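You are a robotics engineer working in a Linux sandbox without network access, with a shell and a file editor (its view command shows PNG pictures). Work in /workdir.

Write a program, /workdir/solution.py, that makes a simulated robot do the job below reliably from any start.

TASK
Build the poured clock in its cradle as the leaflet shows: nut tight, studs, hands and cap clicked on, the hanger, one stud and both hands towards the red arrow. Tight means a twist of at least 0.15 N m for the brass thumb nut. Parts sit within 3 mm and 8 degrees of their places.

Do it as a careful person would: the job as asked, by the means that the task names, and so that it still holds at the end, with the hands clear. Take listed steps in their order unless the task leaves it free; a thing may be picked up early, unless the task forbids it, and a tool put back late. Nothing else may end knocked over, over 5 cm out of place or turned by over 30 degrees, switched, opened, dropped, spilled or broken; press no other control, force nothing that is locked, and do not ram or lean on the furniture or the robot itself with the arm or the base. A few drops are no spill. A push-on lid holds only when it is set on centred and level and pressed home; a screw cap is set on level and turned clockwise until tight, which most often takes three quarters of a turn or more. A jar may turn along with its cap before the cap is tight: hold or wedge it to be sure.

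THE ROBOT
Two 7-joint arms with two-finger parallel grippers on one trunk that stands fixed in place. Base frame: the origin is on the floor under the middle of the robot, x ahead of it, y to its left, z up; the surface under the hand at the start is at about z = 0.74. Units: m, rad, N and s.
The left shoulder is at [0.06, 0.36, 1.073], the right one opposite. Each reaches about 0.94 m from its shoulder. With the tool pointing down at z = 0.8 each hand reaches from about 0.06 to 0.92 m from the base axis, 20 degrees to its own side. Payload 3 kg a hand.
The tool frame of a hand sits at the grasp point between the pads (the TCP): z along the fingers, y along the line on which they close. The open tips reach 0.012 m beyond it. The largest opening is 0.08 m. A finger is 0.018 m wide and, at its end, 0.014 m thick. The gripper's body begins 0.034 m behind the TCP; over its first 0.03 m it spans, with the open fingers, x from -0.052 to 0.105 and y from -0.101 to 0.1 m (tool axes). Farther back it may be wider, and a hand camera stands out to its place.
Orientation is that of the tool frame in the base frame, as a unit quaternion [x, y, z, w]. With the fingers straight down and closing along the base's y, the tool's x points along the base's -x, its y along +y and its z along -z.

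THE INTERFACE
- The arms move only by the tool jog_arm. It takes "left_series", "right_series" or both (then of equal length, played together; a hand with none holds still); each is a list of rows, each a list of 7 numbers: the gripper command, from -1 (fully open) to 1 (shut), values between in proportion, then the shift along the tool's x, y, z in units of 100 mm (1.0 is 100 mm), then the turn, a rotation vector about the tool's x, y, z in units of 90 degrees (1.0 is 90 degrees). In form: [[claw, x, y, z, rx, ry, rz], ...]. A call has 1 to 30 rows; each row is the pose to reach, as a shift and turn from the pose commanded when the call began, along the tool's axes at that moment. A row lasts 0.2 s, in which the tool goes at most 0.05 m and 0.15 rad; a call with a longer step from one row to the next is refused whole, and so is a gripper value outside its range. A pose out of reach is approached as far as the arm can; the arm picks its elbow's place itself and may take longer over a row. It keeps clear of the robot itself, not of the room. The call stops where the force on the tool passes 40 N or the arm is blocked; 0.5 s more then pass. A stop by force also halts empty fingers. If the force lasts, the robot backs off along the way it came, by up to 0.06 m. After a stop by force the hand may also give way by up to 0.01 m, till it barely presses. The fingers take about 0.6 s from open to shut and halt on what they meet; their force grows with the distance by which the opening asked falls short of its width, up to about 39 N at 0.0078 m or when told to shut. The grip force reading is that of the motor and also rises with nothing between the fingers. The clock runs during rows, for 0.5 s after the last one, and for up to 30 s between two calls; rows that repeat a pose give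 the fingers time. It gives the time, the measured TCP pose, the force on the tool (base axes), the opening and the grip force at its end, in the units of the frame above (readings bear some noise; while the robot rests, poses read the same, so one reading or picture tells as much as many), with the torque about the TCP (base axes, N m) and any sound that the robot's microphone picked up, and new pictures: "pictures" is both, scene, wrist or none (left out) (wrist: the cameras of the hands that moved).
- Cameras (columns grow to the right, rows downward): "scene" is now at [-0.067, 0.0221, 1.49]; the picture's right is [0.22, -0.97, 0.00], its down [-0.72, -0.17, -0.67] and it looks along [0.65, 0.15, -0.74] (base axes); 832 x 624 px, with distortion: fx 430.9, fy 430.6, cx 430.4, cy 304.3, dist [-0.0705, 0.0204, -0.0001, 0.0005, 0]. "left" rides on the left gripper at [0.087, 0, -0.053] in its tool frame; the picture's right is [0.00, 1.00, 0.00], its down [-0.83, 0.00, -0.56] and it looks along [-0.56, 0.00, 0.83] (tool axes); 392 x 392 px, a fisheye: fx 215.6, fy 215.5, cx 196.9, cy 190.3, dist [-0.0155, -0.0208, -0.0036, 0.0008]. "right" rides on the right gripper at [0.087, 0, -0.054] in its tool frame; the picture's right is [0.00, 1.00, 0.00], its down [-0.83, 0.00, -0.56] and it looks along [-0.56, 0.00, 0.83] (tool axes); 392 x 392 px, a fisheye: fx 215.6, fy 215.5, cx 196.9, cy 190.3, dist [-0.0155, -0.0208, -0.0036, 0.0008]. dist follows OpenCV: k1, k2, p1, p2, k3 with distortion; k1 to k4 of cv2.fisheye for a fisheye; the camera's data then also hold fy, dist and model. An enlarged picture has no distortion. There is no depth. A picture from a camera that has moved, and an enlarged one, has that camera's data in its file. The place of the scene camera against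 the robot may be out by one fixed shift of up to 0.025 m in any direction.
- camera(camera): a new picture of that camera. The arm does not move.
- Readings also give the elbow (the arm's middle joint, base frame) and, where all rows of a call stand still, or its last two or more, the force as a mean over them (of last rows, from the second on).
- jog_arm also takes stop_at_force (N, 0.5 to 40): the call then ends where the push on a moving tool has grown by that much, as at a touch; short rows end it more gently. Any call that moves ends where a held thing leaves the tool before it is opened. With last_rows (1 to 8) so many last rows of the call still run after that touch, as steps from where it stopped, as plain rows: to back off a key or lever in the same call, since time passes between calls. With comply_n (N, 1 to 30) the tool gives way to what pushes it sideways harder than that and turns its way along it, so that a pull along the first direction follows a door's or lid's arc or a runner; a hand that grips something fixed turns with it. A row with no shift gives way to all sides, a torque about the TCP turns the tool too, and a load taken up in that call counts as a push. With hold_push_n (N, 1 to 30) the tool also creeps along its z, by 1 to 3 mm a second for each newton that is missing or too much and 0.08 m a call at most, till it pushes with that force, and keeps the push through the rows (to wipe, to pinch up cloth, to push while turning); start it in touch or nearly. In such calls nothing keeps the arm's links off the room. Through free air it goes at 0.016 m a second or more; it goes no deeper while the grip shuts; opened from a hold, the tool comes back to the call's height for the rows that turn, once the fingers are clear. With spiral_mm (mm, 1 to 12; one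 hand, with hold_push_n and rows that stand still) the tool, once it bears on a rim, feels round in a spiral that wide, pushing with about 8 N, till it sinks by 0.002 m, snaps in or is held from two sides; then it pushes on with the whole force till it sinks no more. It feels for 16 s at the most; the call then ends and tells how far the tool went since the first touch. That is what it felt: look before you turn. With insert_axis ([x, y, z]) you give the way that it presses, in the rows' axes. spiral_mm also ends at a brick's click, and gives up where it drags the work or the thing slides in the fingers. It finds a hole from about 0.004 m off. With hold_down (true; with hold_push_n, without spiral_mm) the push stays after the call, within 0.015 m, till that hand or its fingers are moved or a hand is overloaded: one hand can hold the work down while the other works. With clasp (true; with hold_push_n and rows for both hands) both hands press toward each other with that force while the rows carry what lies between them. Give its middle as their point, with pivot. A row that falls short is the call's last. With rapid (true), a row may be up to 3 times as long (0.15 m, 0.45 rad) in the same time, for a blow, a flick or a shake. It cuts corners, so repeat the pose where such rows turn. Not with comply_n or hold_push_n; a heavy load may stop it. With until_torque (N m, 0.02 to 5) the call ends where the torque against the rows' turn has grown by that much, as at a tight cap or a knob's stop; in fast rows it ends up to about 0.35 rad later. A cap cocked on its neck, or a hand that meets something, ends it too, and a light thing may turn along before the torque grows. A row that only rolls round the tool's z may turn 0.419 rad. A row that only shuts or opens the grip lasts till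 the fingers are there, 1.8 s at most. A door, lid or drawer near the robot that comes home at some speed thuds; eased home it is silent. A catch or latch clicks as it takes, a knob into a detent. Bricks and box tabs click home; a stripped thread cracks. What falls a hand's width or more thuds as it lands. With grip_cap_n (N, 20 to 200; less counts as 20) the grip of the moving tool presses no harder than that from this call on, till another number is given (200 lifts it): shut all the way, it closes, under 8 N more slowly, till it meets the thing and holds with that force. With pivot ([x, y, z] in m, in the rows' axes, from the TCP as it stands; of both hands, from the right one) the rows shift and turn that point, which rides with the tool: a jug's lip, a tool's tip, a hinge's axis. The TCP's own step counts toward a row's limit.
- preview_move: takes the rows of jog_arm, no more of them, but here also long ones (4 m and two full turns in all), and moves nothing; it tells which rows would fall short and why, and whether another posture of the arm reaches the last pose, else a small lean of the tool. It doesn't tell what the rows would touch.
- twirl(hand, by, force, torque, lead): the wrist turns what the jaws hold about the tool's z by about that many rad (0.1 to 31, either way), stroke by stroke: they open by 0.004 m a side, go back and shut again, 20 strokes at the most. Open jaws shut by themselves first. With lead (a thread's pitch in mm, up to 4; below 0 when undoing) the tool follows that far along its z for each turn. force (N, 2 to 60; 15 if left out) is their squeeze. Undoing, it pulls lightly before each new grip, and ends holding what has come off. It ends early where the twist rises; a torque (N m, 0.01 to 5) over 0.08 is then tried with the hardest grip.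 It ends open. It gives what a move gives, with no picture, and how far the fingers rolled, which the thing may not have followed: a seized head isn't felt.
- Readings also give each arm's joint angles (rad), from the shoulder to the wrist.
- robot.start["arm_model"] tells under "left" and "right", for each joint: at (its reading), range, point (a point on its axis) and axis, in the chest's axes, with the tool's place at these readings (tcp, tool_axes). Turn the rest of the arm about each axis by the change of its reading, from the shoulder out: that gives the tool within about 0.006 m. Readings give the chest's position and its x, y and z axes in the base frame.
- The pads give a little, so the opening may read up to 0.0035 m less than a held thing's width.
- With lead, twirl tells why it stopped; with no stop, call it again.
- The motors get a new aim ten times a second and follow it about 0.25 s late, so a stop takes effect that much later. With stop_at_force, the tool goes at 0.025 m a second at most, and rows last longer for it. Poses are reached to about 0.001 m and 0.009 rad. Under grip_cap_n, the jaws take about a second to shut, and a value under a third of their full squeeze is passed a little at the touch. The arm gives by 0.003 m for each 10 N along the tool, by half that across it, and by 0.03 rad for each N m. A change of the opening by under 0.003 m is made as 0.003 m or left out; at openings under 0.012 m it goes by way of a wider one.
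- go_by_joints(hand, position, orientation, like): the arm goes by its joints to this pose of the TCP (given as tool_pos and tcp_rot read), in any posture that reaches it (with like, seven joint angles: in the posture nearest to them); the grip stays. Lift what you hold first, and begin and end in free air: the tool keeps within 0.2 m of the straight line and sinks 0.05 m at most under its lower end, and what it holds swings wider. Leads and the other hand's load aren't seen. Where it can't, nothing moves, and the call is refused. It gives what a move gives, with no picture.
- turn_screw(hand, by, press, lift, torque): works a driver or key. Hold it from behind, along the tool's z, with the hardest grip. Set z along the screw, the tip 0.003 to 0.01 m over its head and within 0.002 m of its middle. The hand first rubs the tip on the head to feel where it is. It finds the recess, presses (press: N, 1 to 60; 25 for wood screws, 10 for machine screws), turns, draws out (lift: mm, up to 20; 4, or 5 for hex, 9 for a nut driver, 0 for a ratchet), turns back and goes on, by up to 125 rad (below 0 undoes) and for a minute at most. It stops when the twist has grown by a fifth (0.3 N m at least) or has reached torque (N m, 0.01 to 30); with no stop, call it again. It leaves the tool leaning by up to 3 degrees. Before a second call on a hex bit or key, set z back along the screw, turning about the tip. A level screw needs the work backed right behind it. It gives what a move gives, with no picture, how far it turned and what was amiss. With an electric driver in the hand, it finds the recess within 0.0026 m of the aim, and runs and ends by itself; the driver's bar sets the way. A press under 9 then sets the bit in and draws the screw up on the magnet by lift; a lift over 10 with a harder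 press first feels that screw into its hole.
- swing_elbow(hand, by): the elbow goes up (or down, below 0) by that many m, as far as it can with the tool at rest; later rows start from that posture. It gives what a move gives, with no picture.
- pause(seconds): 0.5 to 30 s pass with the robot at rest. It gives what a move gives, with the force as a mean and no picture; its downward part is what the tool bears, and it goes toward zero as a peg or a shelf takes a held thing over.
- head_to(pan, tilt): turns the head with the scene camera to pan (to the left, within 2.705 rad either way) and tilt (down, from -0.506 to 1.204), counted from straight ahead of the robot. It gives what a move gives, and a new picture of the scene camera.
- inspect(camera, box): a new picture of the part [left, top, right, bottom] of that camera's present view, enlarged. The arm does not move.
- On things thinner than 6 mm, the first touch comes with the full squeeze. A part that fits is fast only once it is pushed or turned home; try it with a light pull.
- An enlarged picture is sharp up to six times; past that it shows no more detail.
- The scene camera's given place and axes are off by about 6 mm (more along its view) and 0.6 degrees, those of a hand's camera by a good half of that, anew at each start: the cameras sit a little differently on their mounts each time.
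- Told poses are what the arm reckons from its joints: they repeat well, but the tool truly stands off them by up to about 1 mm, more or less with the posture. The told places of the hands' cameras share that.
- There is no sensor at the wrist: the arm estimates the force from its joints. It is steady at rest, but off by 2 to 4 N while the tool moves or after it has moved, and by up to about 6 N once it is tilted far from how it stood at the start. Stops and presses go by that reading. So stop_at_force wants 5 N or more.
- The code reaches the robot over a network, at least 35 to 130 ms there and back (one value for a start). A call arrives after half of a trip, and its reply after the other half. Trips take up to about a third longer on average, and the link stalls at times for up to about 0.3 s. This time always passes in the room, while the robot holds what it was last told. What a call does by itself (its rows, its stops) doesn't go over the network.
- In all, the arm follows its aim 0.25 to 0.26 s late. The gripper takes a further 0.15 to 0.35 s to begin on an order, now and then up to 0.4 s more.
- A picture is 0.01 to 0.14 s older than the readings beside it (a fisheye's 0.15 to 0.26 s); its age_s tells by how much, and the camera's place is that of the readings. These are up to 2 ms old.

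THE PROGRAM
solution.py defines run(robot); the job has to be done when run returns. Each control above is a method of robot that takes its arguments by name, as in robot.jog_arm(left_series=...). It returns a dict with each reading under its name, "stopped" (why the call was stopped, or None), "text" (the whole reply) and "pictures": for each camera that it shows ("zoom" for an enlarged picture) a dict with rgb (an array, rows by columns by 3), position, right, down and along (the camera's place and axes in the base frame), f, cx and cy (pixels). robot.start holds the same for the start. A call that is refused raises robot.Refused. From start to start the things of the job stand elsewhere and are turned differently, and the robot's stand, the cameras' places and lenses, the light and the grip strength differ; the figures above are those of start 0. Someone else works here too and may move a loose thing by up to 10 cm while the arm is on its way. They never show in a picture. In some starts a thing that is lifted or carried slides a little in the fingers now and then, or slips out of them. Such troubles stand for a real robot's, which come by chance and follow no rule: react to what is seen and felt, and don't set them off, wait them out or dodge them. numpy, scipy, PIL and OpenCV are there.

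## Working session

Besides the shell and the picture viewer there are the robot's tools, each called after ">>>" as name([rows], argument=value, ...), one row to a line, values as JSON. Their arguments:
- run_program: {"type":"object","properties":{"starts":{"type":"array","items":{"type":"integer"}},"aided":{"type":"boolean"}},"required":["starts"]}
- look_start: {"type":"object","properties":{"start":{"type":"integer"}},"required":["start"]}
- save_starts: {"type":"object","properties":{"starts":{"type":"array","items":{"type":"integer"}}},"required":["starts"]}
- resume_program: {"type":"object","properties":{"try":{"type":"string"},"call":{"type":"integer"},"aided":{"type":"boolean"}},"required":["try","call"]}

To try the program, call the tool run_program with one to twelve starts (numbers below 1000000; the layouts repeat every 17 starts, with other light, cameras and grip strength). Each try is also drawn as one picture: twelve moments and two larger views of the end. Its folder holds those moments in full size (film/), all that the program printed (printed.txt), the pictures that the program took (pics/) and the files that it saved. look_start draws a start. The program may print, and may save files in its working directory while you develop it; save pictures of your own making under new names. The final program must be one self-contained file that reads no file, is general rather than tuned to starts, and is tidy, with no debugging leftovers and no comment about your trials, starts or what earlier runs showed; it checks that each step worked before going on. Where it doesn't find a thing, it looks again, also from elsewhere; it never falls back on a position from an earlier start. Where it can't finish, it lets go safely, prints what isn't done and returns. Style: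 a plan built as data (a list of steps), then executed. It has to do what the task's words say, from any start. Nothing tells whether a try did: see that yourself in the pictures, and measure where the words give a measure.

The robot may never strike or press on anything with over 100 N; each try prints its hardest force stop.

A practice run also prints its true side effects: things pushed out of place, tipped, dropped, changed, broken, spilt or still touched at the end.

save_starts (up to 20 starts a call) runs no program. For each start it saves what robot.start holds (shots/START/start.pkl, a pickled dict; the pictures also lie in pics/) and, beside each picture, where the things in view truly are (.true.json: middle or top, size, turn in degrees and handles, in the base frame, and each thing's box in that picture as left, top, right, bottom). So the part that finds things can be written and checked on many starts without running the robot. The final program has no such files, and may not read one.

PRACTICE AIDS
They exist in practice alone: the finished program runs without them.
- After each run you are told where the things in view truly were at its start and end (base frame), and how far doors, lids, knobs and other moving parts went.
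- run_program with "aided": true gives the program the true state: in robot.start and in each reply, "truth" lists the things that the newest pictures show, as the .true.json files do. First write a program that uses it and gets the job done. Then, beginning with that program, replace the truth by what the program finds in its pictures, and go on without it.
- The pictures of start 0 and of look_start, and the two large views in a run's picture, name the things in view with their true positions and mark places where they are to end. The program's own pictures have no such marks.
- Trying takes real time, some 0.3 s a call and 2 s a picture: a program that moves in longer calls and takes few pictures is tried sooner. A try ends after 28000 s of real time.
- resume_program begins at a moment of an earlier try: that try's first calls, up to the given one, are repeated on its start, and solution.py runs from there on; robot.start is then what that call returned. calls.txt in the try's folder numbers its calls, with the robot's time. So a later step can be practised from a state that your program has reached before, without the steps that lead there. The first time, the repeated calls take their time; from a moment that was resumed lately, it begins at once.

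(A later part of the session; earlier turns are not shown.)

```bash
cd /workdir; cat src/c_parts.py src/d_arm.py
```

```text
# ---------------------------------------------------------------- the parts

# A part's frame has its origin in the middle of the underside (for a stud: of its head), z along the shaft
# and x towards the hanger, the arrow or the tip. The cradle's origin is on the table, under the nest.

def pointer(cue, length):
    """The shape of a clock hand."""
    sections = [*np.linspace((4, 4.7), (length - 8, 3.5), 12), (length, 0)]
    return [(cue, np.vstack([block([x], [-half, half], [0.8, 3]) for x, half in sections])), (cue, drum(8.2, 0, 4))]


def facing_sides():
    """The edges of both finger pads, fully open, as their own camera sees them (tool frame)."""
    edges = MM * np.array([[(9.3, 41.5, 9.35), (9.3, 46.5, 9.35)], [(9.7, 48.75, 8.3), (9.7, 48.9, -4.2)],
                           [(8.5, 48, -5.7), (-6.5, 47.85, -5.7)], [(-7.6, 46, -5.63), (-7.6, 42, -5.63)]])
    return [("dark", (edge * [1, side, 1])[::side]) for edge in edges for side in (1, -1)]


def placed(shape, pose):
    return [(cue, pose(solid)) for cue, solid in shape]


def points_of(shape):
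    return np.vstack([solid for _, solid in shape])


PADS = facing_sides()
CASE = np.vstack([block([-27.7, 27.7], [-26.5, 26.5], [1, 14.6]), block([-26.5, 26.5], [-27.7, 27.7], [1, 14.6]),
                  block([-26.5, 26.5], [-26.5, 26.5], [0, 15.7])])
HANGER = block([28, 46], [-8, 8], [0, 2])
SHAFT = [("brass", drum(4.6, 16, 30)), (None, drum(2.5, 31, 38)), ("brass", drum(1.5, 38, 47))]
BASE = [("brass", block([-101.2, 131.2], [-101.2, 101.2], [0, 18])),
        ("red", np.vstack([block([99.5], [-12.5, 12.5], [18]), block([128], [0], [18])]))]
POSTS = [("dark", drum(6.7, 21, 45.6, at=corner)) for corner in product((-50, 50), repeat=2)]
NEST = [block([-33, 33], [-33, 33], [30])] + [block([17 * x, 33 * x], [17 * y, 33 * y], [37])
                                              for x, y in product((-1, 1), repeat=2)]
STUD = [("shiny brass", np.vstack([drum(2.45, 0, -4), drum(1.5, -5.4)])),
        ("shiny brass", np.vstack([drum(6.42, 0, 8), drum(5.7, 8.7)]))]
NUT = [("shiny brass", drum(11.2, 0, 9.1)), ("dark", drum(4.3, 9.1))]
CAP = [("red", np.vstack([drum(6.46, 0.1, 8.1), drum(5.8, 8.75)]))]
PERCH = [block([-5.5, 5.5], [-5.5, 5.5], [0]), block([0, 62], [-2, 2], [0.8])]  # the stand under each clock hand
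HOLE_CIRCLE = 71.3


def tipped(tilt, ways=(0,), yaws=(0,)):
    """Turns by a tilt towards each of the ways, of a thing with each of the yaws (all in degrees)."""
    return [Pose(rot=turn(z=way * DEG) @ turn(y=tilt * DEG) @ turn(z=yaw * DEG)) for way, yaw in product(ways, yaws)]


def aslant(*tilts):
    """How a round part may lean on something."""
    return [(tipped(tilt, range(0, 360, 45)), (10, 10, 0.1)) for tilt in tilts]


def tumbled(length):
    """How a dropped clock hand may lie: propped up or on edge, and with its ends mistaken from afar."""
    lies = [Pose(rot=turn(y=pitch * DEG) @ turn(x=roll * DEG))
            for pitch, roll in ((0, 0), (-20, 0), (20, 0), (38, 0), (0, 35), (0, -35), (6, 65), (6, -65), (6, 90))]
    return [([end @ lie for end in (Pose(), flat(((length - 16) * MM, 0, 0), np.pi)) for lie in lies], (10, 6, 6))]


# The ways in which a thing may rest: turns about its middle, and by how many degrees it may differ from them.
UPRIGHT = [(tipped(0), (0.5, 0.5, 0.1))]
LYING, ON_PIN_AND_RIM = ([(tipped(tilt, range(0, 360, 30)), (0.5, 0.5, 10))] for tilt in (90, 48))
LEANING = [(tipped(26, range(0, 360, 60)), (6, 6, 0.1))]
SQUARE = [(tipped(0, range(0, 90, 15)), 6)]
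PROPPED = [(tipped(26, range(0, 360, 45), range(0, 90, 30)), 9)]
POINTING = [(tipped(0), (2, 2, 5)), (tipped(20), 5)]


class Part:
    """A kind of thing. The fingers take it by a body of this width and height, keeping off its lowest part.

    It stands a foot above the ground, and can be taken alike from so many sides (0: it is round).
    It is looked for in its odd rests only if none of the usual ones fits well.
    """

    def __init__(self, shape, rests, width, height, foot=0.0, sides=0, keep_off=-np.inf, middle=None, odd_rests=()):
        self.shape, self.rests, self.odd_rests, self.sides = shape, rests, odd_rests, sides
        self.rolls = any(pose.tilt > 80 * DEG for poses, _ in rests for pose in poses)
        self.width, self.height, self.foot, self.keep_off = MM * np.array([width, height, foot, keep_off])
        self.middle = MM * np.array(middle or (0, 0, height / 2))
        self.size = norm(points_of(shape), axis=1).max()


PARTS = {
    "cradle": Part(BASE + POSTS, [(tipped(0), (0.1, 0.1, 3))], 200, 18, sides=1, middle=(109, 0, 18)),
    "movement": Part([("dark", CASE)] + SHAFT, SQUARE, 56, 16, sides=4, keep_off=3.5, odd_rests=PROPPED),
    "face": Part([("blue", drum(85, 0, 6, count=90))], [(tipped(0), (1.5, 1.5, 0.1))], 170, 6),
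    "nut": Part(NUT, UPRIGHT + LEANING, 22.5, 9, keep_off=2, odd_rests=LYING + aslant(55)),
    "stud": Part(STUD, UPRIGHT + LYING + ON_PIN_AND_RIM, 13, 8.7, foot=5.4, odd_rests=aslant(22, 120, 150)),
    "yellow hand": Part(pointer("yellow", 44), POINTING, 16, 4, foot=8, sides=2, keep_off=-1, odd_rests=tumbled(44)),
    "white hand": Part(pointer("white", 62.3), POINTING, 16, 4, foot=8, sides=2, keep_off=-1, odd_rests=tumbled(62)),
    "cap": Part(CAP, UPRIGHT + LYING, 13, 8.75, odd_rests=aslant(28, 58)),
}


def identify(kind, views, rough, doubt):
    """The pose of a thing whose middle is within about this doubt (mm) of where the rough pose has it."""
    part = PARTS[kind]
    middle = Pose(rough(part.middle), rough.rot) if kind != "cradle" else rough @ Pose(part.middle)

    def fitted(rests):
        return likeliest(views, part.shape, [guess(middle @ pose @ Pose(-part.middle), (doubt, doubt, 4), turns)
                                             for poses, turns in rests for pose in poses])

    found = fitted(part.rests)
    if found.support < 0.75 and part.odd_rests:
        found = max(found, fitted(part.odd_rests), key=lambda estimate: estimate.support)
    if kind == "movement":
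        quarters = [found.pose @ flat((0, 0, 0), yaw) for yaw in np.arange(4) * 90 * DEG]
        return found._replace(pose=max(quarters, key=lambda pose: hanger_clarity(views, pose)))
    overturn = Pose(2 * part.middle, turn(x=np.pi))
    if kind == "stud" and found.pose.tilt > 165 * DEG:
        found = found._replace(pose=found.pose @ overturn)
    alike_both_ways = kind == "cap" or kind == "stud" and found.pose.tilt < 30 * DEG  # by the outline
    if alike_both_ways and top_roughness(views, found.pose) > 0.05:
        return likeliest(views, part.shape, [guess(found.pose @ overturn, 1.5, 0.5)])
    return found


def hanger_clarity(views, pose):
    """How clearly edges show where the hanger of a movement in this pose would have them."""
    clarity = []
    for view in views:
        outline = view.outline([("dark", HANGER), (None, CASE * [1.08, 1.08, 1])], pose, 3)
        pixels = view.project(outline.points)[:, None] + np.arange(-3, 4)[:, None] * outline.normals[:, None]
        clarity.extend(np.minimum(np.ptp(np.nan_to_num(view.contrast(outline, pixels, 1)), axis=1), 0.1))
    return np.sum(clarity) / (len(clarity) + 20)


def top_roughness(views, pose):
    """How uneven the top of a stud or cap looks, if it shows. It is plain unless it is the pin's or the hole's side."""
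    views = [view for view in views if (eye := pose.inverse(view.camera.at))[2] > 0.4 * norm(eye)]
    points = np.vstack([drum(radius, 9, count=24) for radius in (1, 2, 3, 4)])
    plane = np.c_[points[:, :2], np.ones(len(points))]
    shades = [np.nan_to_num(np.log(view.sample(pose(points)[None])[0].sum(1))) for view in views]
    return min(((shade - plane @ np.linalg.lstsq(plane, shade, rcond=None)[0]).std() for shade in shades), default=0)


def hole_bearing(views, face):
    """The bearing of one of the four stud holes of the face."""
    rings = np.array([face(drum(HOLE_CIRCLE + offset, 6, count=720)) for offset in (-0.8, 0, 0.8)])
    quarters = [CUES["hole"](*cv2.split(view.sample(rings))).mean(0).reshape(4, -1) for view in views]
    profile = np.nanmean(np.concatenate(quarters), axis=0)
    return face.yaw + np.argmax(sum(np.roll(profile, step) for step in range(-3, 4))) * 0.5 * DEG


# ---------------------------------------------------------------- the arms

TIP = 12.3 * MM  # how far the fingers reach beyond the TCP
WIDEST = 0.08
FULL_STRETCH = 0.715  # from the shoulder to the wrist
BODY = np.vstack([  # points on a hand
    block([-16, 0, 16], range(-85, 86, 17), [-34]), block(range(-32, 33, 16), range(-102, 103, 17), [-39]),
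    block([-32, 32], [-102, 102], [-65, -90]), block([-54], range(-45, 46, 15), [-46, -90]),
    block([50, 67, 84, 101], range(-36, 37, 18), [-50]), block([101], [-36, 0, 36], [-90]),
    drum(75, -140, -200, -260, count=10)])


def finger_points(width, opening):
    """Points all over the fingers on their way between two openings (tool frame)."""
    return np.vstack([block(np.linspace(-9, 9, 5), side * np.linspace(width / 2 / MM, opening / 2 / MM + thick, 6), [z])
                      for side in (-1, 1) for z, thick in ((TIP / MM, 14), (3, 15), (-6, 17), (-20, 25))])


def finger_solids(opening):
    """What the fingers hide from their camera (tool frame)."""
    return [block([-x, x], side * (opening / 2 / MM + np.array(ys)), zs) for side in (-1, 1)
            for x, ys, zs in ((10.5, [0.5, 13], [-7, 10.5]), (13, [3, 28], [-45, -4]))]


class Chain:
    """The joints of one arm, to tell which poses it reaches."""

    def __init__(self, model, chest):
        self.rest = np.array(model["at"])
        self.low, self.high = np.array(model["range"]).T
        self.axes = np.array(model["axis"]) @ chest.rot.T
        self.points = chest(model["point"])
        self.tool = chest @ Pose(model["tcp"], np.array(model["tool_axes"]).T)

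    def forward(self, joints):
        """The tool's pose at these joint angles, and the Jacobian there."""
        moved, points, axes = Pose(), [], []
        for point, axis, angle in zip(self.points, self.axes, joints - self.rest):
            points.append(moved(point))
            axes.append(moved.rot @ axis)
            rot = turn(*axis * angle)
            moved = moved @ Pose(point - rot @ point, rot)
        tool = moved @ self.tool
        return tool, np.hstack([np.cross(axes, tool.at - points), axes]).T

    def solve(self, pose, joints, rounds):
        """Joint angles for a pose, starting from the given ones, and by how much they miss it."""
        for _ in range(rounds):
            tool, jacobian = self.forward(joints)
            error = np.r_[pose.at - tool.at, rotvec(pose.rot @ tool.rot.T)]
            inverse = jacobian.T @ np.linalg.inv(jacobian @ jacobian.T + 1e-4 * np.eye(6))
            ease = np.maximum(0, self.low + 0.3 - joints) - np.maximum(0, joints - self.high + 0.3)
            step = inverse @ error + 0.3 * (ease - inverse @ jacobian @ ease)
            joints = np.clip(joints + step * min(1, 0.4 / (abs(step).max() + 1e-9)), self.low, self.high)
        return joints, norm(error[:3]) + 0.1 * norm(error[3:])


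class Arm:
    """One arm with its gripper. It keeps track of the commanded pose, from which rows are counted."""

    def __init__(self, rig, side):
        self.rig, self.side = rig, side
        start = rig.robot.start
        self.chain = Chain(start["arm_model"][side], Pose(start["chest position"], np.array(start["chest axes"]).T))
        self.shoulder = self.chain.points[0]
        rest = self.chain.tool
        self.middle_twist = (bearing(-rest.rot[:, 0]) - bearing(rest.at - self.shoulder) + self.chain.axes[6, 2]
                             * ((self.chain.low[6] + self.chain.high[6]) / 2 - self.chain.rest[6]))
        outward = np.sign(self.shoulder[1])
        self.parking = Pose([0.34, outward * 0.5, TABLE + 0.27], attitude(outward * 15 * DEG))
        self.home = self.posture(self.parking)[0]
        for _ in range(8):  # the elbow is to lean outward a little, which keeps it out of the head's view
            self.home = self.chain.solve(self.parking, np.r_[-0.28, self.home[1:]], 10)[0]
        self.optics = start["pictures"][side]
        self.lens = self.pose.inverse @ View(self.optics).camera
        self.opening, self.load, self.hold = self.reading("grip_width"), None, None
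        self.take_measured()

    def reading(self, name):
        return self.rig.readings[f"{self.side}_{name}"]

    @property
    def pose(self):
        return Pose(self.reading("tool_pos"), Rotation.from_quat(self.reading("tcp_rot")).as_matrix())

    @property
    def force(self):
        return np.array(self.reading("ft_force"))

    @property
    def is_parked(self):
        return norm(self.aim.at - self.parking.at) < 0.02

    def grips(self, kind):
        """Tells whether the fingers stand as they do with such a part between them."""
        part = PARTS[kind]
        return abs(self.reading("grip_width") + MM - (part.height if kind == "face" else part.width)) < 2.5 * MM

    def take_measured(self):
        self.aim, self.doubt, self.samples = self.pose, np.inf, 0

    def polar(self, pose):
        """A pose as distance, azimuth, height, twist and swing about this shoulder."""
        offset = pose.at - self.shoulder
        rot = turn(z=-bearing(offset)) @ pose.rot @ DOWN
        swing = np.cross(UP, rot[:, 2])
        swing *= np.arctan2(norm(swing), rot[2, 2]) / max(norm(swing), 1e-9)
        twist = self.middle_twist + wrap(bearing(turn(*-swing) @ rot[:, 0]) - self.middle_twist)
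        return np.array([norm(offset[:2]), bearing(offset), offset[2], twist, *swing[:2]])

    def arc(self, start, end, count, pull_in=0.0):
        """Poses from one to the other that stay within the range of the wrist."""
        first, last = self.polar(start), self.polar(end)
        poses = []
        for share in np.linspace(0, 1, count + 1)[1:]:
            distance, azimuth, height, twist, *swing = first + (last - first) * share
            place = self.shoulder + (distance - pull_in * np.sin(np.pi * share)) * level(azimuth) + height * UP
            poses.append(Pose(place, turn(z=azimuth) @ turn(*swing) @ attitude(twist)))
        return poses

    def stretch(self, pose):
        x, y, z = pose.inverse(self.shoulder)
        return np.hypot(np.hypot(x, y) - 0.088, z + 0.207)

    def strain(self, pose):
        """How awkward a pose is for this arm: near 0 when easy, infinite when out of reach."""
        stretch, twist = self.stretch(pose), abs(self.polar(pose)[3] - self.middle_twist)
        if stretch > FULL_STRETCH or twist > 158 * DEG:
            return np.inf
        return (max(0, stretch - 0.68) / 0.025) ** 2 + (max(0, twist - 110 * DEG) / (45 * DEG)) ** 2

    def posture(self, pose):
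        """The joint angles with which the arm gets to a pose from its first one, and by how much they miss it."""
        joints = self.chain.rest
        for between in self.arc(self.chain.tool, pose, 5):
            joints, _ = self.chain.solve(between, joints, 3)
        return self.chain.solve(pose, joints, 12)

    def reaches(self, pose):
        if np.isinf(self.strain(pose)):
            return False
        joints, miss = self.posture(pose)
        return miss < 2 * MM and min((joints - self.chain.low).min(), (self.chain.high - joints).min()) > 0.12

    def follow(self, poses, openings=None, touching=False, **options):
        """Goes through the poses, a row for each, and returns the last reply."""
        rows = list(zip(poses, openings or [self.opening] * len(poses)))
        travelled = norm(poses[-1].at - self.aim.at)
        while rows:
            count = 15 if len(rows) > 15 and norm(np.ptp([self.polar(pose)[3] for pose, _ in rows[:30]])) > 2.5 else 30
            batch, rows = rows[:count], rows[count:]
            series = []
            for pose, opening in batch:
                step = self.aim.inverse @ pose
                series.append([float(np.clip(1 - 2 * opening / WIDEST, -1, 1)), *(10 * step.at).tolist(),
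                               *(rotvec(step.rot) / (90 * DEG)).tolist()])
            reply = self.rig.call("jog_arm", **{f"{self.side}_series": series}, **options)
            self.aim, self.opening = batch[-1]
            if reply["stopped"]:
                self.take_measured()
                if self.load and "left the tool" in reply["stopped"]:
                    kind, self.load = self.load, None
                    raise Trouble(f"the {kind} has slipped out of the fingers")
                if not touching:
                    raise Trouble(f"the {self.side} arm was stopped: {reply['stopped']}")
                return reply
        if not touching:
            self.settle(travelled)
        return reply

    def settle(self, travelled):
        """In free air the measured pose scatters about the commanded one, so it corrects the account."""
        measured = self.pose
        miss, twist = measured.at - self.aim.at, rotvec(measured.rot @ self.aim.rot.T)
        if np.isfinite(self.doubt) and (norm(miss) > 6 * MM or norm(twist) > 2 * DEG):
            self.take_measured()
            raise Trouble(f"the {self.side} arm fell short")
        self.samples = min(self.samples + 1, 6)
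        self.doubt = min(self.doubt, 1.0) + (0.003 * travelled) ** 2
        gain = self.doubt / (self.doubt + (0.45 * MM) ** 2)
        self.doubt *= 1 - gain
        self.aim = Pose(self.aim.at + gain * miss, turn(*twist / self.samples) @ self.aim.rot)

    def line(self, start, end, step):
        swing = rotvec(end.rot @ start.rot.T)
        count = int(max(norm(end.at - start.at) / step, norm(swing) / min(0.12, 5 * step))) + 1
        return [Pose(start.at + (end.at - start.at) * share, turn(*swing * share) @ start.rot)
                for share in np.linspace(0, 1, count + 1)[1:]]

    def move(self, pose, opening=None, step=0.03, rest=1, **options):
        """Goes straight to a pose and stays there for some rows."""
        self.opening = self.opening if opening is None else opening
        return self.follow(self.line(self.aim, pose, step) + [pose] * rest, **options)

    def grip(self, opening, **options):
        self.move(self.aim, opening, rest=0, **options)

    def clear(self, pose, terrain):
        """Tells whether the hand and its load stay well above everything in this pose."""
        return terrain.clearance(pose(np.vstack([BODY, finger_points(0, WIDEST), *self.carried()])), 20) > 12 * MM

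    def drawn_in(self, pose):
        """The pose, or one nearer to the shoulder if it is too far."""
        while self.stretch(pose) > FULL_STRETCH:
            pose += -2 * MM * level(bearing(pose.at - self.shoulder))
        return pose

    def travel(self, pose, terrain, opening=None):
        """Goes up, over and down to a pose, as low as the things on the way allow."""
        for pull_in, height in product((0, 0.08), TABLE + np.array([0.07, 0.1, 0.13, 0.17, 0.22, 0.28])):
            start, end = (self.drawn_in(stop + max(0, height - stop.at[2]) * UP) for stop in (self.aim, pose))
            distance, azimuth, rise, twist, *swing = abs(self.polar(end) - self.polar(start))
            count = max((np.hypot(distance + np.pi * pull_in, rise) + 0.9 * azimuth) / 0.04,
                        (azimuth + twist + norm(swing)) / 0.13)
            way = self.arc(start, end, int(count) + 1, pull_in)
            if all(self.clear(between, terrain) for between in [start] + way):
                break
        if opening is not None and abs(opening - self.opening) > MM:
            self.move(start, rest=0)
            self.opening = opening
        self.follow(self.line(self.aim, start, 0.03) + way + self.line(end, pose, 0.03) + [pose] * 3)

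    def park(self, terrain, opening=None):
        """Goes out of the way. The elbow stays where steep leans have taken it, so it is set back there."""
        self.travel(self.parking, terrain, opening)
        if abs(self.reading("joint angles") - self.home).max() > 0.35:
            with suppress(Trouble):
                self.rig.call("go_by_joints", hand=self.side, position=self.parking.at.tolist(),
                              orientation=Rotation.from_matrix(self.parking.rot).as_quat().tolist(),
                              like=self.home.tolist())
            self.take_measured()

    def lower(self, pose, slow=8 * MM, force=5):
        """Goes down to a pose, feeling its way at the end, and returns how far above it the tool stopped."""
        if self.aim.at[2] > pose.at[2] + slow + MM:
            self.move(pose + slow * UP, step=0.01, rest=0)
        self.move(pose, step=1.5 * MM, touching=True, stop_at_force=force)
        return self.pose.at[2] - pose.at[2]

    def rise(self, height, way=UP):
        self.move(Pose([*self.aim.at[:2], self.pose.at[2]], self.aim.rot) + height * way, step=8 * MM, rest=0)

    def look(self, points, margin):
        """An enlarged view of these points and the margin (mm) round them, with the fingers ruled out."""
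        view = self.rig.zoom(self.side, self.optics, (self.pose @ self.lens).inverse(padded(points, margin)))
        view.camera = self.pose @ self.lens
        view.blank([self.pose(solid) for solid in finger_solids(self.reading("grip_width"))])
        return view

    def carried(self):
        return [self.hold(solid) for _, solid in PARTS[self.load].shape] if self.load else []

    def calibrate(self):
        """Finds how the camera really sits on the open gripper, from the finger pads in its picture."""
        view = self.rig.zoom(self.side, self.optics, self.lens.inverse(padded(points_of(PADS), 10)))
        view.camera = self.lens
        pads = observe(view, PADS, guess(Pose(), 4, (0.35, 0.01, 0.35)), blur=0.01)
        if pads.support > 0.6:
            self.lens = pads.pose.inverse @ self.lens


class Rig:
    """The robot with its newest readings."""

    def __init__(self, robot):
        self.robot, self.readings, self.snapped = robot, robot.start, False
        self.arms = [Arm(self, "left"), Arm(self, "right")]

    def call(self, control, **arguments):
        """Uses a control of the robot, and notes the readings and whether a part was heard to snap in."""
        try:
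            reply = getattr(self.robot, control)(**arguments)
        except self.robot.Refused as refusal:
            raise Trouble(f"{control} was refused: {refusal}") from refusal
        if "left_tool_pos" in reply:
            self.readings = reply
        self.snapped |= "snap" in str(reply.get("heard"))
        return reply

    def zoom(self, camera, optics, points):
        """An enlarged view that takes in these points, given in the camera's own frame."""
        matrix = np.array([[optics["f"], 0, optics["cx"]], [0, optics["fy"], optics["cy"]], [0, 0, 1]])
        project = cv2.fisheye.projectPoints if optics["model"] == "fisheye" else cv2.projectPoints
        ahead = np.maximum(points, [-np.inf, -np.inf, 0.02])[None]
        pixels = project(ahead, np.zeros(3), np.zeros(3), matrix, np.array(optics["dist"]))[0].reshape(-1, 2)
        size = np.array(optics["rgb"].shape[1::-1])
        half = size * np.clip((np.ptp(pixels, axis=0) / size).max(), 1 / 6, 0.9) / 2
        middle = np.clip((pixels.min(0) + pixels.max(0)) / 2, half, size - half)
        box = np.rint([*middle - half, *middle + half]).astype(int).tolist()
        return View(self.call("inspect", camera=camera, box=box)["pictures"]["zoom"])
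```

```bash
cd /workdir; cat src/e_survey.py src/f_plan.py
```

```text
# ---------------------------------------------------------------- the bench from afar

BOARD = TABLE + 9 * MM
BENCH = np.dstack([*np.mgrid[310:1050, -660:700] * MM, np.full((740, 1360), BOARD)])  # a map with cells of 1 mm


def cells(points):
    """The rows and columns of the map for these points."""
    index = np.clip(np.rint((points[..., :2] - BENCH[0, 0, :2]) / MM), 0, np.array(BENCH.shape[:2]) - 1).astype(int)
    return index[..., 0], index[..., 1]


def opened(mask, size):
    return cv2.morphologyEx(mask.astype(np.uint8), cv2.MORPH_OPEN, np.ones((size, size), np.uint8)) > 0


def closed(mask, size):
    return ~opened(~mask, size)


def grown(values, size):
    return cv2.dilate(values * np.float32(1), np.ones((size, size), np.uint8)).astype(values.dtype)


def hull(places):
    """The mask of the convex hull of these cells, given as rows and columns."""
    outline = cv2.convexHull(np.int32(places[:, ::-1]))
    return cv2.fillConvexPoly(np.zeros(BENCH.shape[:2], np.uint8), outline, 1) > 0


def hulls(mask, least):
    """The convex hulls of those patches of a mask that cover at least this many cells."""
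    contours, _ = cv2.findContours(mask.astype(np.uint8), cv2.RETR_EXTERNAL, cv2.CHAIN_APPROX_SIMPLE)
    filled = np.zeros(mask.shape, np.uint8)
    for contour in contours:
        if cv2.contourArea(contour) >= least:
            cv2.fillConvexPoly(filled, cv2.convexHull(contour), 1)
    return filled > 0


def spots(mask, radius):
    """The middles of the patches of a mask that are about this large or larger, the fullest first."""
    smooth = cv2.blur(cv2.blur(mask.astype(np.float32), (radius * 3 // 2 | 1,) * 2), (radius * 3 // 2 | 1,) * 2)
    tops = (smooth > 0.55) & (smooth >= grown(smooth, 3 * radius | 1) - 0.02)
    middles = np.rint(cv2.connectedComponentsWithStats(tops.astype(np.uint8))[3][1:]).astype(int)
    return [BENCH[row, column] for column, row in sorted(middles, key=lambda middle: -smooth[middle[1], middle[0]])]


def share(mask, points):
    return mask[cells(points)].mean()


class Terrain:
    """The height of whatever stands on each cell of the bench."""

    def __init__(self, heights, solids=()):
        self.heights, self.widened = heights.astype(np.float32), {}
        for solid in solids:
            self.heights = np.maximum(self.heights, hull(np.transpose(cells(solid))) * np.float32(solid[:, 2].max()))

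    def clearance(self, points, margin):
        """How far the points stay above everything that is within the margin (mm) of them."""
        if margin not in self.widened:
            self.widened[margin] = grown(self.heights, 2 * margin + 1)
        return (points[..., 2] - self.widened[margin][cells(points)]).min(-1)


class Survey:
    """Where things lie, roughly, from views that one camera took from one place."""

    def __init__(self, views):
        self.eye = views[0].camera.at
        rgb = np.fmax.reduce([view.sample(BENCH) for view in views])
        warmth = rgb[..., 0] / rgb[..., 2]
        tint = np.nanpercentile(warmth[::4, ::4], 25)
        grey = abs(warmth / tint - 1) < 0.05
        glaring = rgb.min(2) > 232
        rgb /= np.median(rgb[grey][::16], axis=0)  # the table's own colour becomes 1
        white = glaring | (rgb.min(2) > 1.15) & (abs(warmth / tint - 1.17) < 0.12)
        leaflet = np.maximum.accumulate(hulls(closed(white, 7) & (BENCH[..., 0] > 0.7), 6000), axis=0)
        self.bench = hull(np.argwhere(hulls(opened(grey, 15), 20000))) & ~leaflet
        r, g, b = cv2.split(np.where(self.bench[..., None], rgb, 1))
        red, gold = g < 0.45 * r, closed((b < 0.5 * g) & (r > 0.85 * g), 5)
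        yellow = gold & (g > 0.85) & (b < 0.36 * g)
        brown = opened((b < 0.55 * r) & ~gold & ~red, 7)
        base, black = hulls(brown, 12000), hulls(opened(np.maximum(r, b) < 0.42, 15), 1500)
        self.blue = hulls(closed(b > 1.2 * r, 5), 12000)
        boards = hulls(opened((b < 0.78 * r) & ~gold & ~red & ~base, 15), 6000)
        self.tops = np.where(hulls(closed(brown | self.blue, 9), 12000), 18, 9 * boards) * MM  # what bears a thing
        on_face = self.blue & ~grown(red, 5) & opened((b < 1.1 * r) | (b < 0.7 * g), 3)
        brass = closed(gold | on_face | (b < 0.65 * g) & (r > 0.85 * g) & (self.tops == 0), 7) & (self.blue | ~black)
        self.ground = TABLE + np.maximum(9 * MM * self.standing(boards, -9 * MM), 1.6 * MM * leaflet.cumsum(0))
        self.ground[self.standing(brown & boards, 10 * MM)] = BOARD + 10 * MM
        self.things = {kind: [] for kind in PARTS}
        for spot in spots(self.blue, 75):
            self.add("face", spot, TABLE + 42 * MM)
        for spot in spots(black & ~self.blue, 28):
            self.add("movement", spot)
        for spot in spots(closed(red, 5), 5):
            if self.blue[cells(spot)] or not any(self.add_cradle(board, spot) for board in spots(base, 90)):
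                self.add("cap", spot)
        for spot in spots(brass, 6):
            if share(yellow, drum(4, 0) + spot) < 0.5:
                large = share(brass, block(range(-12, 13), range(-12, 13), [0]) + spot) > 0.5
                self.add("nut" if large else "stud", spot)
        self.add_pointers("white hand", white | on_face & (b > 1.1))
        self.add_pointers("yellow hand", brass & grown(yellow, 7))
        if not self.things["yellow hand"]:
            self.add_pointers("yellow hand", brass & grown(yellow, 81))

    def lifted(self, spot, height):
        """Where a thing is that shows at this spot of the map, if it is at this height."""
        return self.eye + (spot - self.eye) * (self.eye[2] - height) / (self.eye[2] - BOARD)

    def standing(self, mask, rise):
        """The footprint of slabs that show as this mask and reach this far up or down from the map."""
        return mask & mask[cells(self.eye + (BENCH - self.eye) / (1 - rise / (self.eye[2] - BOARD)))]

    def add(self, kind, spot, height=None, yaw=0.0, over=None):
        """Notes a thing whose middle shows at a spot. It is borne by what shows there, or at another spot.

        What shows just beyond the face may be on its rim or behind it, and is noted in both places.
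        """
        part, heights = PARTS[kind], [height]
        if height is None:
            above, over = part.foot + part.middle[2], spot if over is None else over
            behind, under = cells(over), cells(self.lifted(over, BOARD + above))
            heights = [] if self.blue[behind] else [above + TABLE + self.tops[under]]
            heights += [above + TABLE + 52 * MM] if self.blue[behind] or self.blue[under] else []
        self.things[kind] += [flat(self.lifted(spot, height), yaw) @ Pose(-part.middle) for height in heights]

    def add_cradle(self, board, red):
        """Tells whether a red spot is the arrow on the cradle's board, and notes the cradle if so."""
        offset = (self.lifted(red, TABLE + 18 * MM) - self.lifted(board, TABLE + 9 * MM))[:2]
        is_arrow = abs(norm(offset) - 94 * MM) < 14 * MM
        if is_arrow:
            self.add("cradle", red, TABLE + 18 * MM, bearing(offset))
        return is_arrow

    def add_pointers(self, kind, mask):
        """Notes the long, thin patches of a mask as clock hands. They are thickest at the hub."""
        _, labels, sizes, _ = cv2.connectedComponentsWithStats(closed(mask, 5).astype(np.uint8))
        outside = grown(np.pad(~self.bench, 1, constant_values=True), 5)[1:-1, 1:-1]
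        for label in set(np.flatnonzero((sizes[:, 4] > 80) & (sizes[:, 4] < 1400))) - set(labels[outside]):
            points = BENCH[labels == label]
            axis = main_axis(points)
            along = (points - points.mean(0)) @ axis
            if 30 * MM < np.ptp(along) < 90 * MM and len(points) * MM ** 2 < 0.4 * np.ptp(along) ** 2:
                self.add(kind, points.mean(0) + (along.min() + 8 * MM) * axis, yaw=bearing(axis), over=points.mean(0))


class Head:
    """The head camera. Things that a hand has measured teach it where it really is."""

    DOUBT = np.r_[[16 * MM] * 3, [0.6 * DEG] * 3]
    HALVES = [block([270, 1000], sides, [TABLE / MM]) for sides in ((-20, 690), (-640, 70))]

    def __init__(self, rig):
        self.rig, self.lessons = rig, {}
        self.optics = rig.call("head_to", pan=0.0, tilt=0.8)["pictures"]["scene"]
        self.told = self.camera = View(self.optics).camera

    def look(self, points):
        view = self.rig.zoom("scene", self.optics, self.camera.inverse(points))
        view.camera = self.camera
        return view

    def refresh(self):
        self.views = [self.look(half) for half in self.HALVES]
        self.survey = Survey(self.views)

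    def learn(self, kind, seen, true):
        """Corrects the camera's place by a thing that was seen in one pose and measured in another."""
        middle, spread = PARTS[kind].middle, 4 * MM if kind == "movement" else 1.5 * MM
        ray = self.camera.inverse(seen(middle))
        self.lessons[kind] = ray / norm(ray) / spread, true(middle)

        def misses(change):
            camera = nudged(self.told, change * self.DOUBT)
            return np.concatenate([change, *(np.cross(ray, camera.inverse(at)) for ray, at in self.lessons.values())])

        self.camera = nudged(self.told, least_squares(misses, np.zeros(6), loss="soft_l1", f_scale=2).x * self.DOUBT)
        for view in self.views:
            view.camera = self.camera
        self.survey = Survey(self.views)


# ---------------------------------------------------------------- choosing arm and grasp

GAP = 10 * MM  # by how much the fingers open wider than a part
TIP_LEANS = np.array([0, 10, -10, 20, -20]) * DEG
Route = namedtuple("Route", "cost arm hold pick place")  # hold: the part in the tool's frame; then two tool poses


def spun(pose, count=24):
    return [pose @ flat((0, 0, 0), yaw) for yaw in np.arange(count) * 2 * np.pi / count]


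def alike(part, pose):
    """The poses in which a part is the same as in this one."""
    return [pose] if part.sides else spun(pose)


def tips_on(frame, lean, across=0.0):
    """A leaning tool whose fingertips touch the origin of a frame, this far across from their middle."""
    rot = frame.rot @ attitude(0, lean)
    return Pose(frame.at - rot @ [8 * MM * np.sign(lean), across, TIP], rot)


def holds(part, rot):
    """The places between the pads for a part that is turned like this, each with its cost."""
    line = np.linspace(-0.5, 0.5, 29)[:, None] * part.height * rot[:, 2]
    for middle in block(range(-8, 9, 2), [0], np.arange(4, 14, 0.7)):
        x, _, z = (middle + line).T
        inside = np.min([9 * MM - abs(x), z + 6 * MM, TIP - z], axis=0)
        hold = Pose(middle - rot @ part.middle, rot)
        lowest = hold.inverse(block([-9, 9], [0], [TIP / MM]))[:, 2].min()
        if np.mean(inside > 0) * part.height > 2.5 * MM and lowest >= part.keep_off:
            yield 4 * (1 - np.clip(inside / (2 * MM), 0, 1).mean()) ** 2 + (middle[0] / (11 * MM)) ** 2, hold


def posture_cost(arm, tool):
    """Low for a tool that points down, within easy reach, with its camera towards the robot and above the work."""
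    tilt, roll = np.arccos(np.clip(-tool.rot[2, 2], -1, 1)), abs(tool.rot[2, 1])
    if tilt > 73 * DEG or roll > 0.6 or tool.rot[2, 0] < -np.sin(48 * DEG):
        return np.inf
    twist = wrap(bearing(tool.rot[:, 1]) - 90 * DEG - bearing(tool.at - arm.shoulder))
    return arm.strain(tool) + (tilt / (32 * DEG)) ** 2 + (roll / 0.35) ** 2 + (twist / np.pi) ** 2


def crowding_costs(terrain, tools, fingers):
    """For each tool pose: 0 with plenty of room round the fingers, infinite if the hand would touch something."""
    tips, body = (np.array([tool(points) for tool in tools]) for points in (fingers, BODY))
    room = {margin: terrain.clearance(tips, margin) / MM for margin in (0, 2, 5, 9)}
    costs = 4 * (room[2] < 0.5) + (room[5] < 0.5) + 0.3 * (room[9] < 0.5) + 0.3 * np.clip(2 - room[2], 0, 1.5)
    return np.where((room[0] < 0.5) | (terrain.clearance(body, 10) < 0), np.inf, costs)


def first_reached(arm, costs, tools):
    """The cheapest of these tool poses that the arm really reaches, with its cost."""
    for index in np.argsort(costs):
        if np.isfinite(costs[index]) and arm.reaches(tools[index]):
            return costs[index], tools[index]
    return np.inf, None


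def best_pose(arms, terrain, tools, fingers):
    """The arm and the one of these tool poses that suit best. The pose is None if no arm gets to any."""
    crowding = crowding_costs(terrain, tools, fingers)
    choices = [(*first_reached(arm, crowding + [posture_cost(arm, tool) for tool in tools], tools), arm)
               for arm in arms]
    _, tool, arm = min(choices, key=lambda choice: choice[0])
    return arm, tool


def pinches(body):
    """Tool poses that pinch a small body anywhere from above, each with its cost and the width that it spans."""
    for frame in spun(Pose(body.mean(0)), 36):
        x, y, z = frame.inverse(body).T
        for offset in np.arange(x.min() + 2 * MM, x.max() - MM, 2 * MM):
            core, near, wide = (abs(x - offset) < reach * MM for reach in (5, 9, 11))
            width, taper = np.ptp(y[near]), np.ptp(y[wide]) - np.ptp(y[core])
            bottom = max(z.min(), z[core].min() - 2 * MM)
            for lean, lift in product(TIP_LEANS, (0, 2 * MM, 5.5 * MM)):
                rise, rot = lift + 9 * MM * abs(np.sin(lean)), frame.rot @ attitude(0, lean)
                missed = rise / (z[core].max() - bottom)
                if missed < 0.55 and width < WIDEST - GAP:
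                    tips = frame([offset, y[near].min() + width / 2, bottom + rise + 0.7 * MM])
                    cost = (offset / 0.02) ** 2 + (width / 0.04) ** 2 + taper / (2 * MM) + 4 * missed
                    yield cost, Pose(tips - TIP * rot[:, 2], rot), width


def plan_pinch(arms, terrain, body, jitter):
    """An arm, a tool pose and an opening to take a thing anyhow. The jitter varies the choice between tries."""
    options = []
    for cost, tool, width in pinches(body):
        opening = width + 0.8 * GAP
        cost += crowding_costs(terrain, [tool], finger_points(width, opening))[0] + jitter * np.random.random()
        options += [(cost + posture_cost(arm, tool), arm, tool, opening) for arm in arms if np.isfinite(cost)]
    for _, arm, tool, opening in sorted(options, key=lambda option: option[0]):
        if arm.reaches(tool):
            return arm, tool, opening
    raise Trouble("there is no room for the fingers")


def plan_route(arms, terrain, part, starts, goals, leans):
    """The best way to take a part from one of the starts to one of the goals in one go, or None."""
    fingers, options = finger_points(part.width, part.width + GAP), []
    for arm, lean, side in product(arms, leans, spun(Pose(), part.sides or 1)):
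        rot = attitude(0, lean).T @ side.rot
        grasp = Pose(TIP * UP, rot).inverse
        ends = [[(cost, pose) for pose in poses if np.isfinite(cost := posture_cost(arm, pose @ grasp))]
                for poses in (starts, goals)]
        if all(ends):
            least = sum(min(cost for cost, _ in end) for end in ends)
            options += [(least + cost, cost, arm, hold, ends) for cost, hold in holds(part, rot)]
    best = Route(np.inf, None, None, None, None)
    for least, hold_cost, arm, hold, ends in sorted(options, key=lambda option: option[0]):
        if least >= best.cost:
            break
        tools = [[pose @ hold.inverse for _, pose in end] for end in ends]
        costs = [crowding_costs(terrain, poses, fingers) + [cost for cost, _ in end] for poses, end in zip(tools, ends)]
        if hold_cost + costs[0].min() + costs[1].min() < best.cost:
            (pick_cost, pick), (place_cost, place) = (first_reached(arm, *end) for end in zip(costs, tools))
            route = Route(hold_cost + pick_cost + place_cost, arm, hold, pick, place)
            best = min(best, route, key=lambda route: route.cost)
    return best if best.arm else None
```

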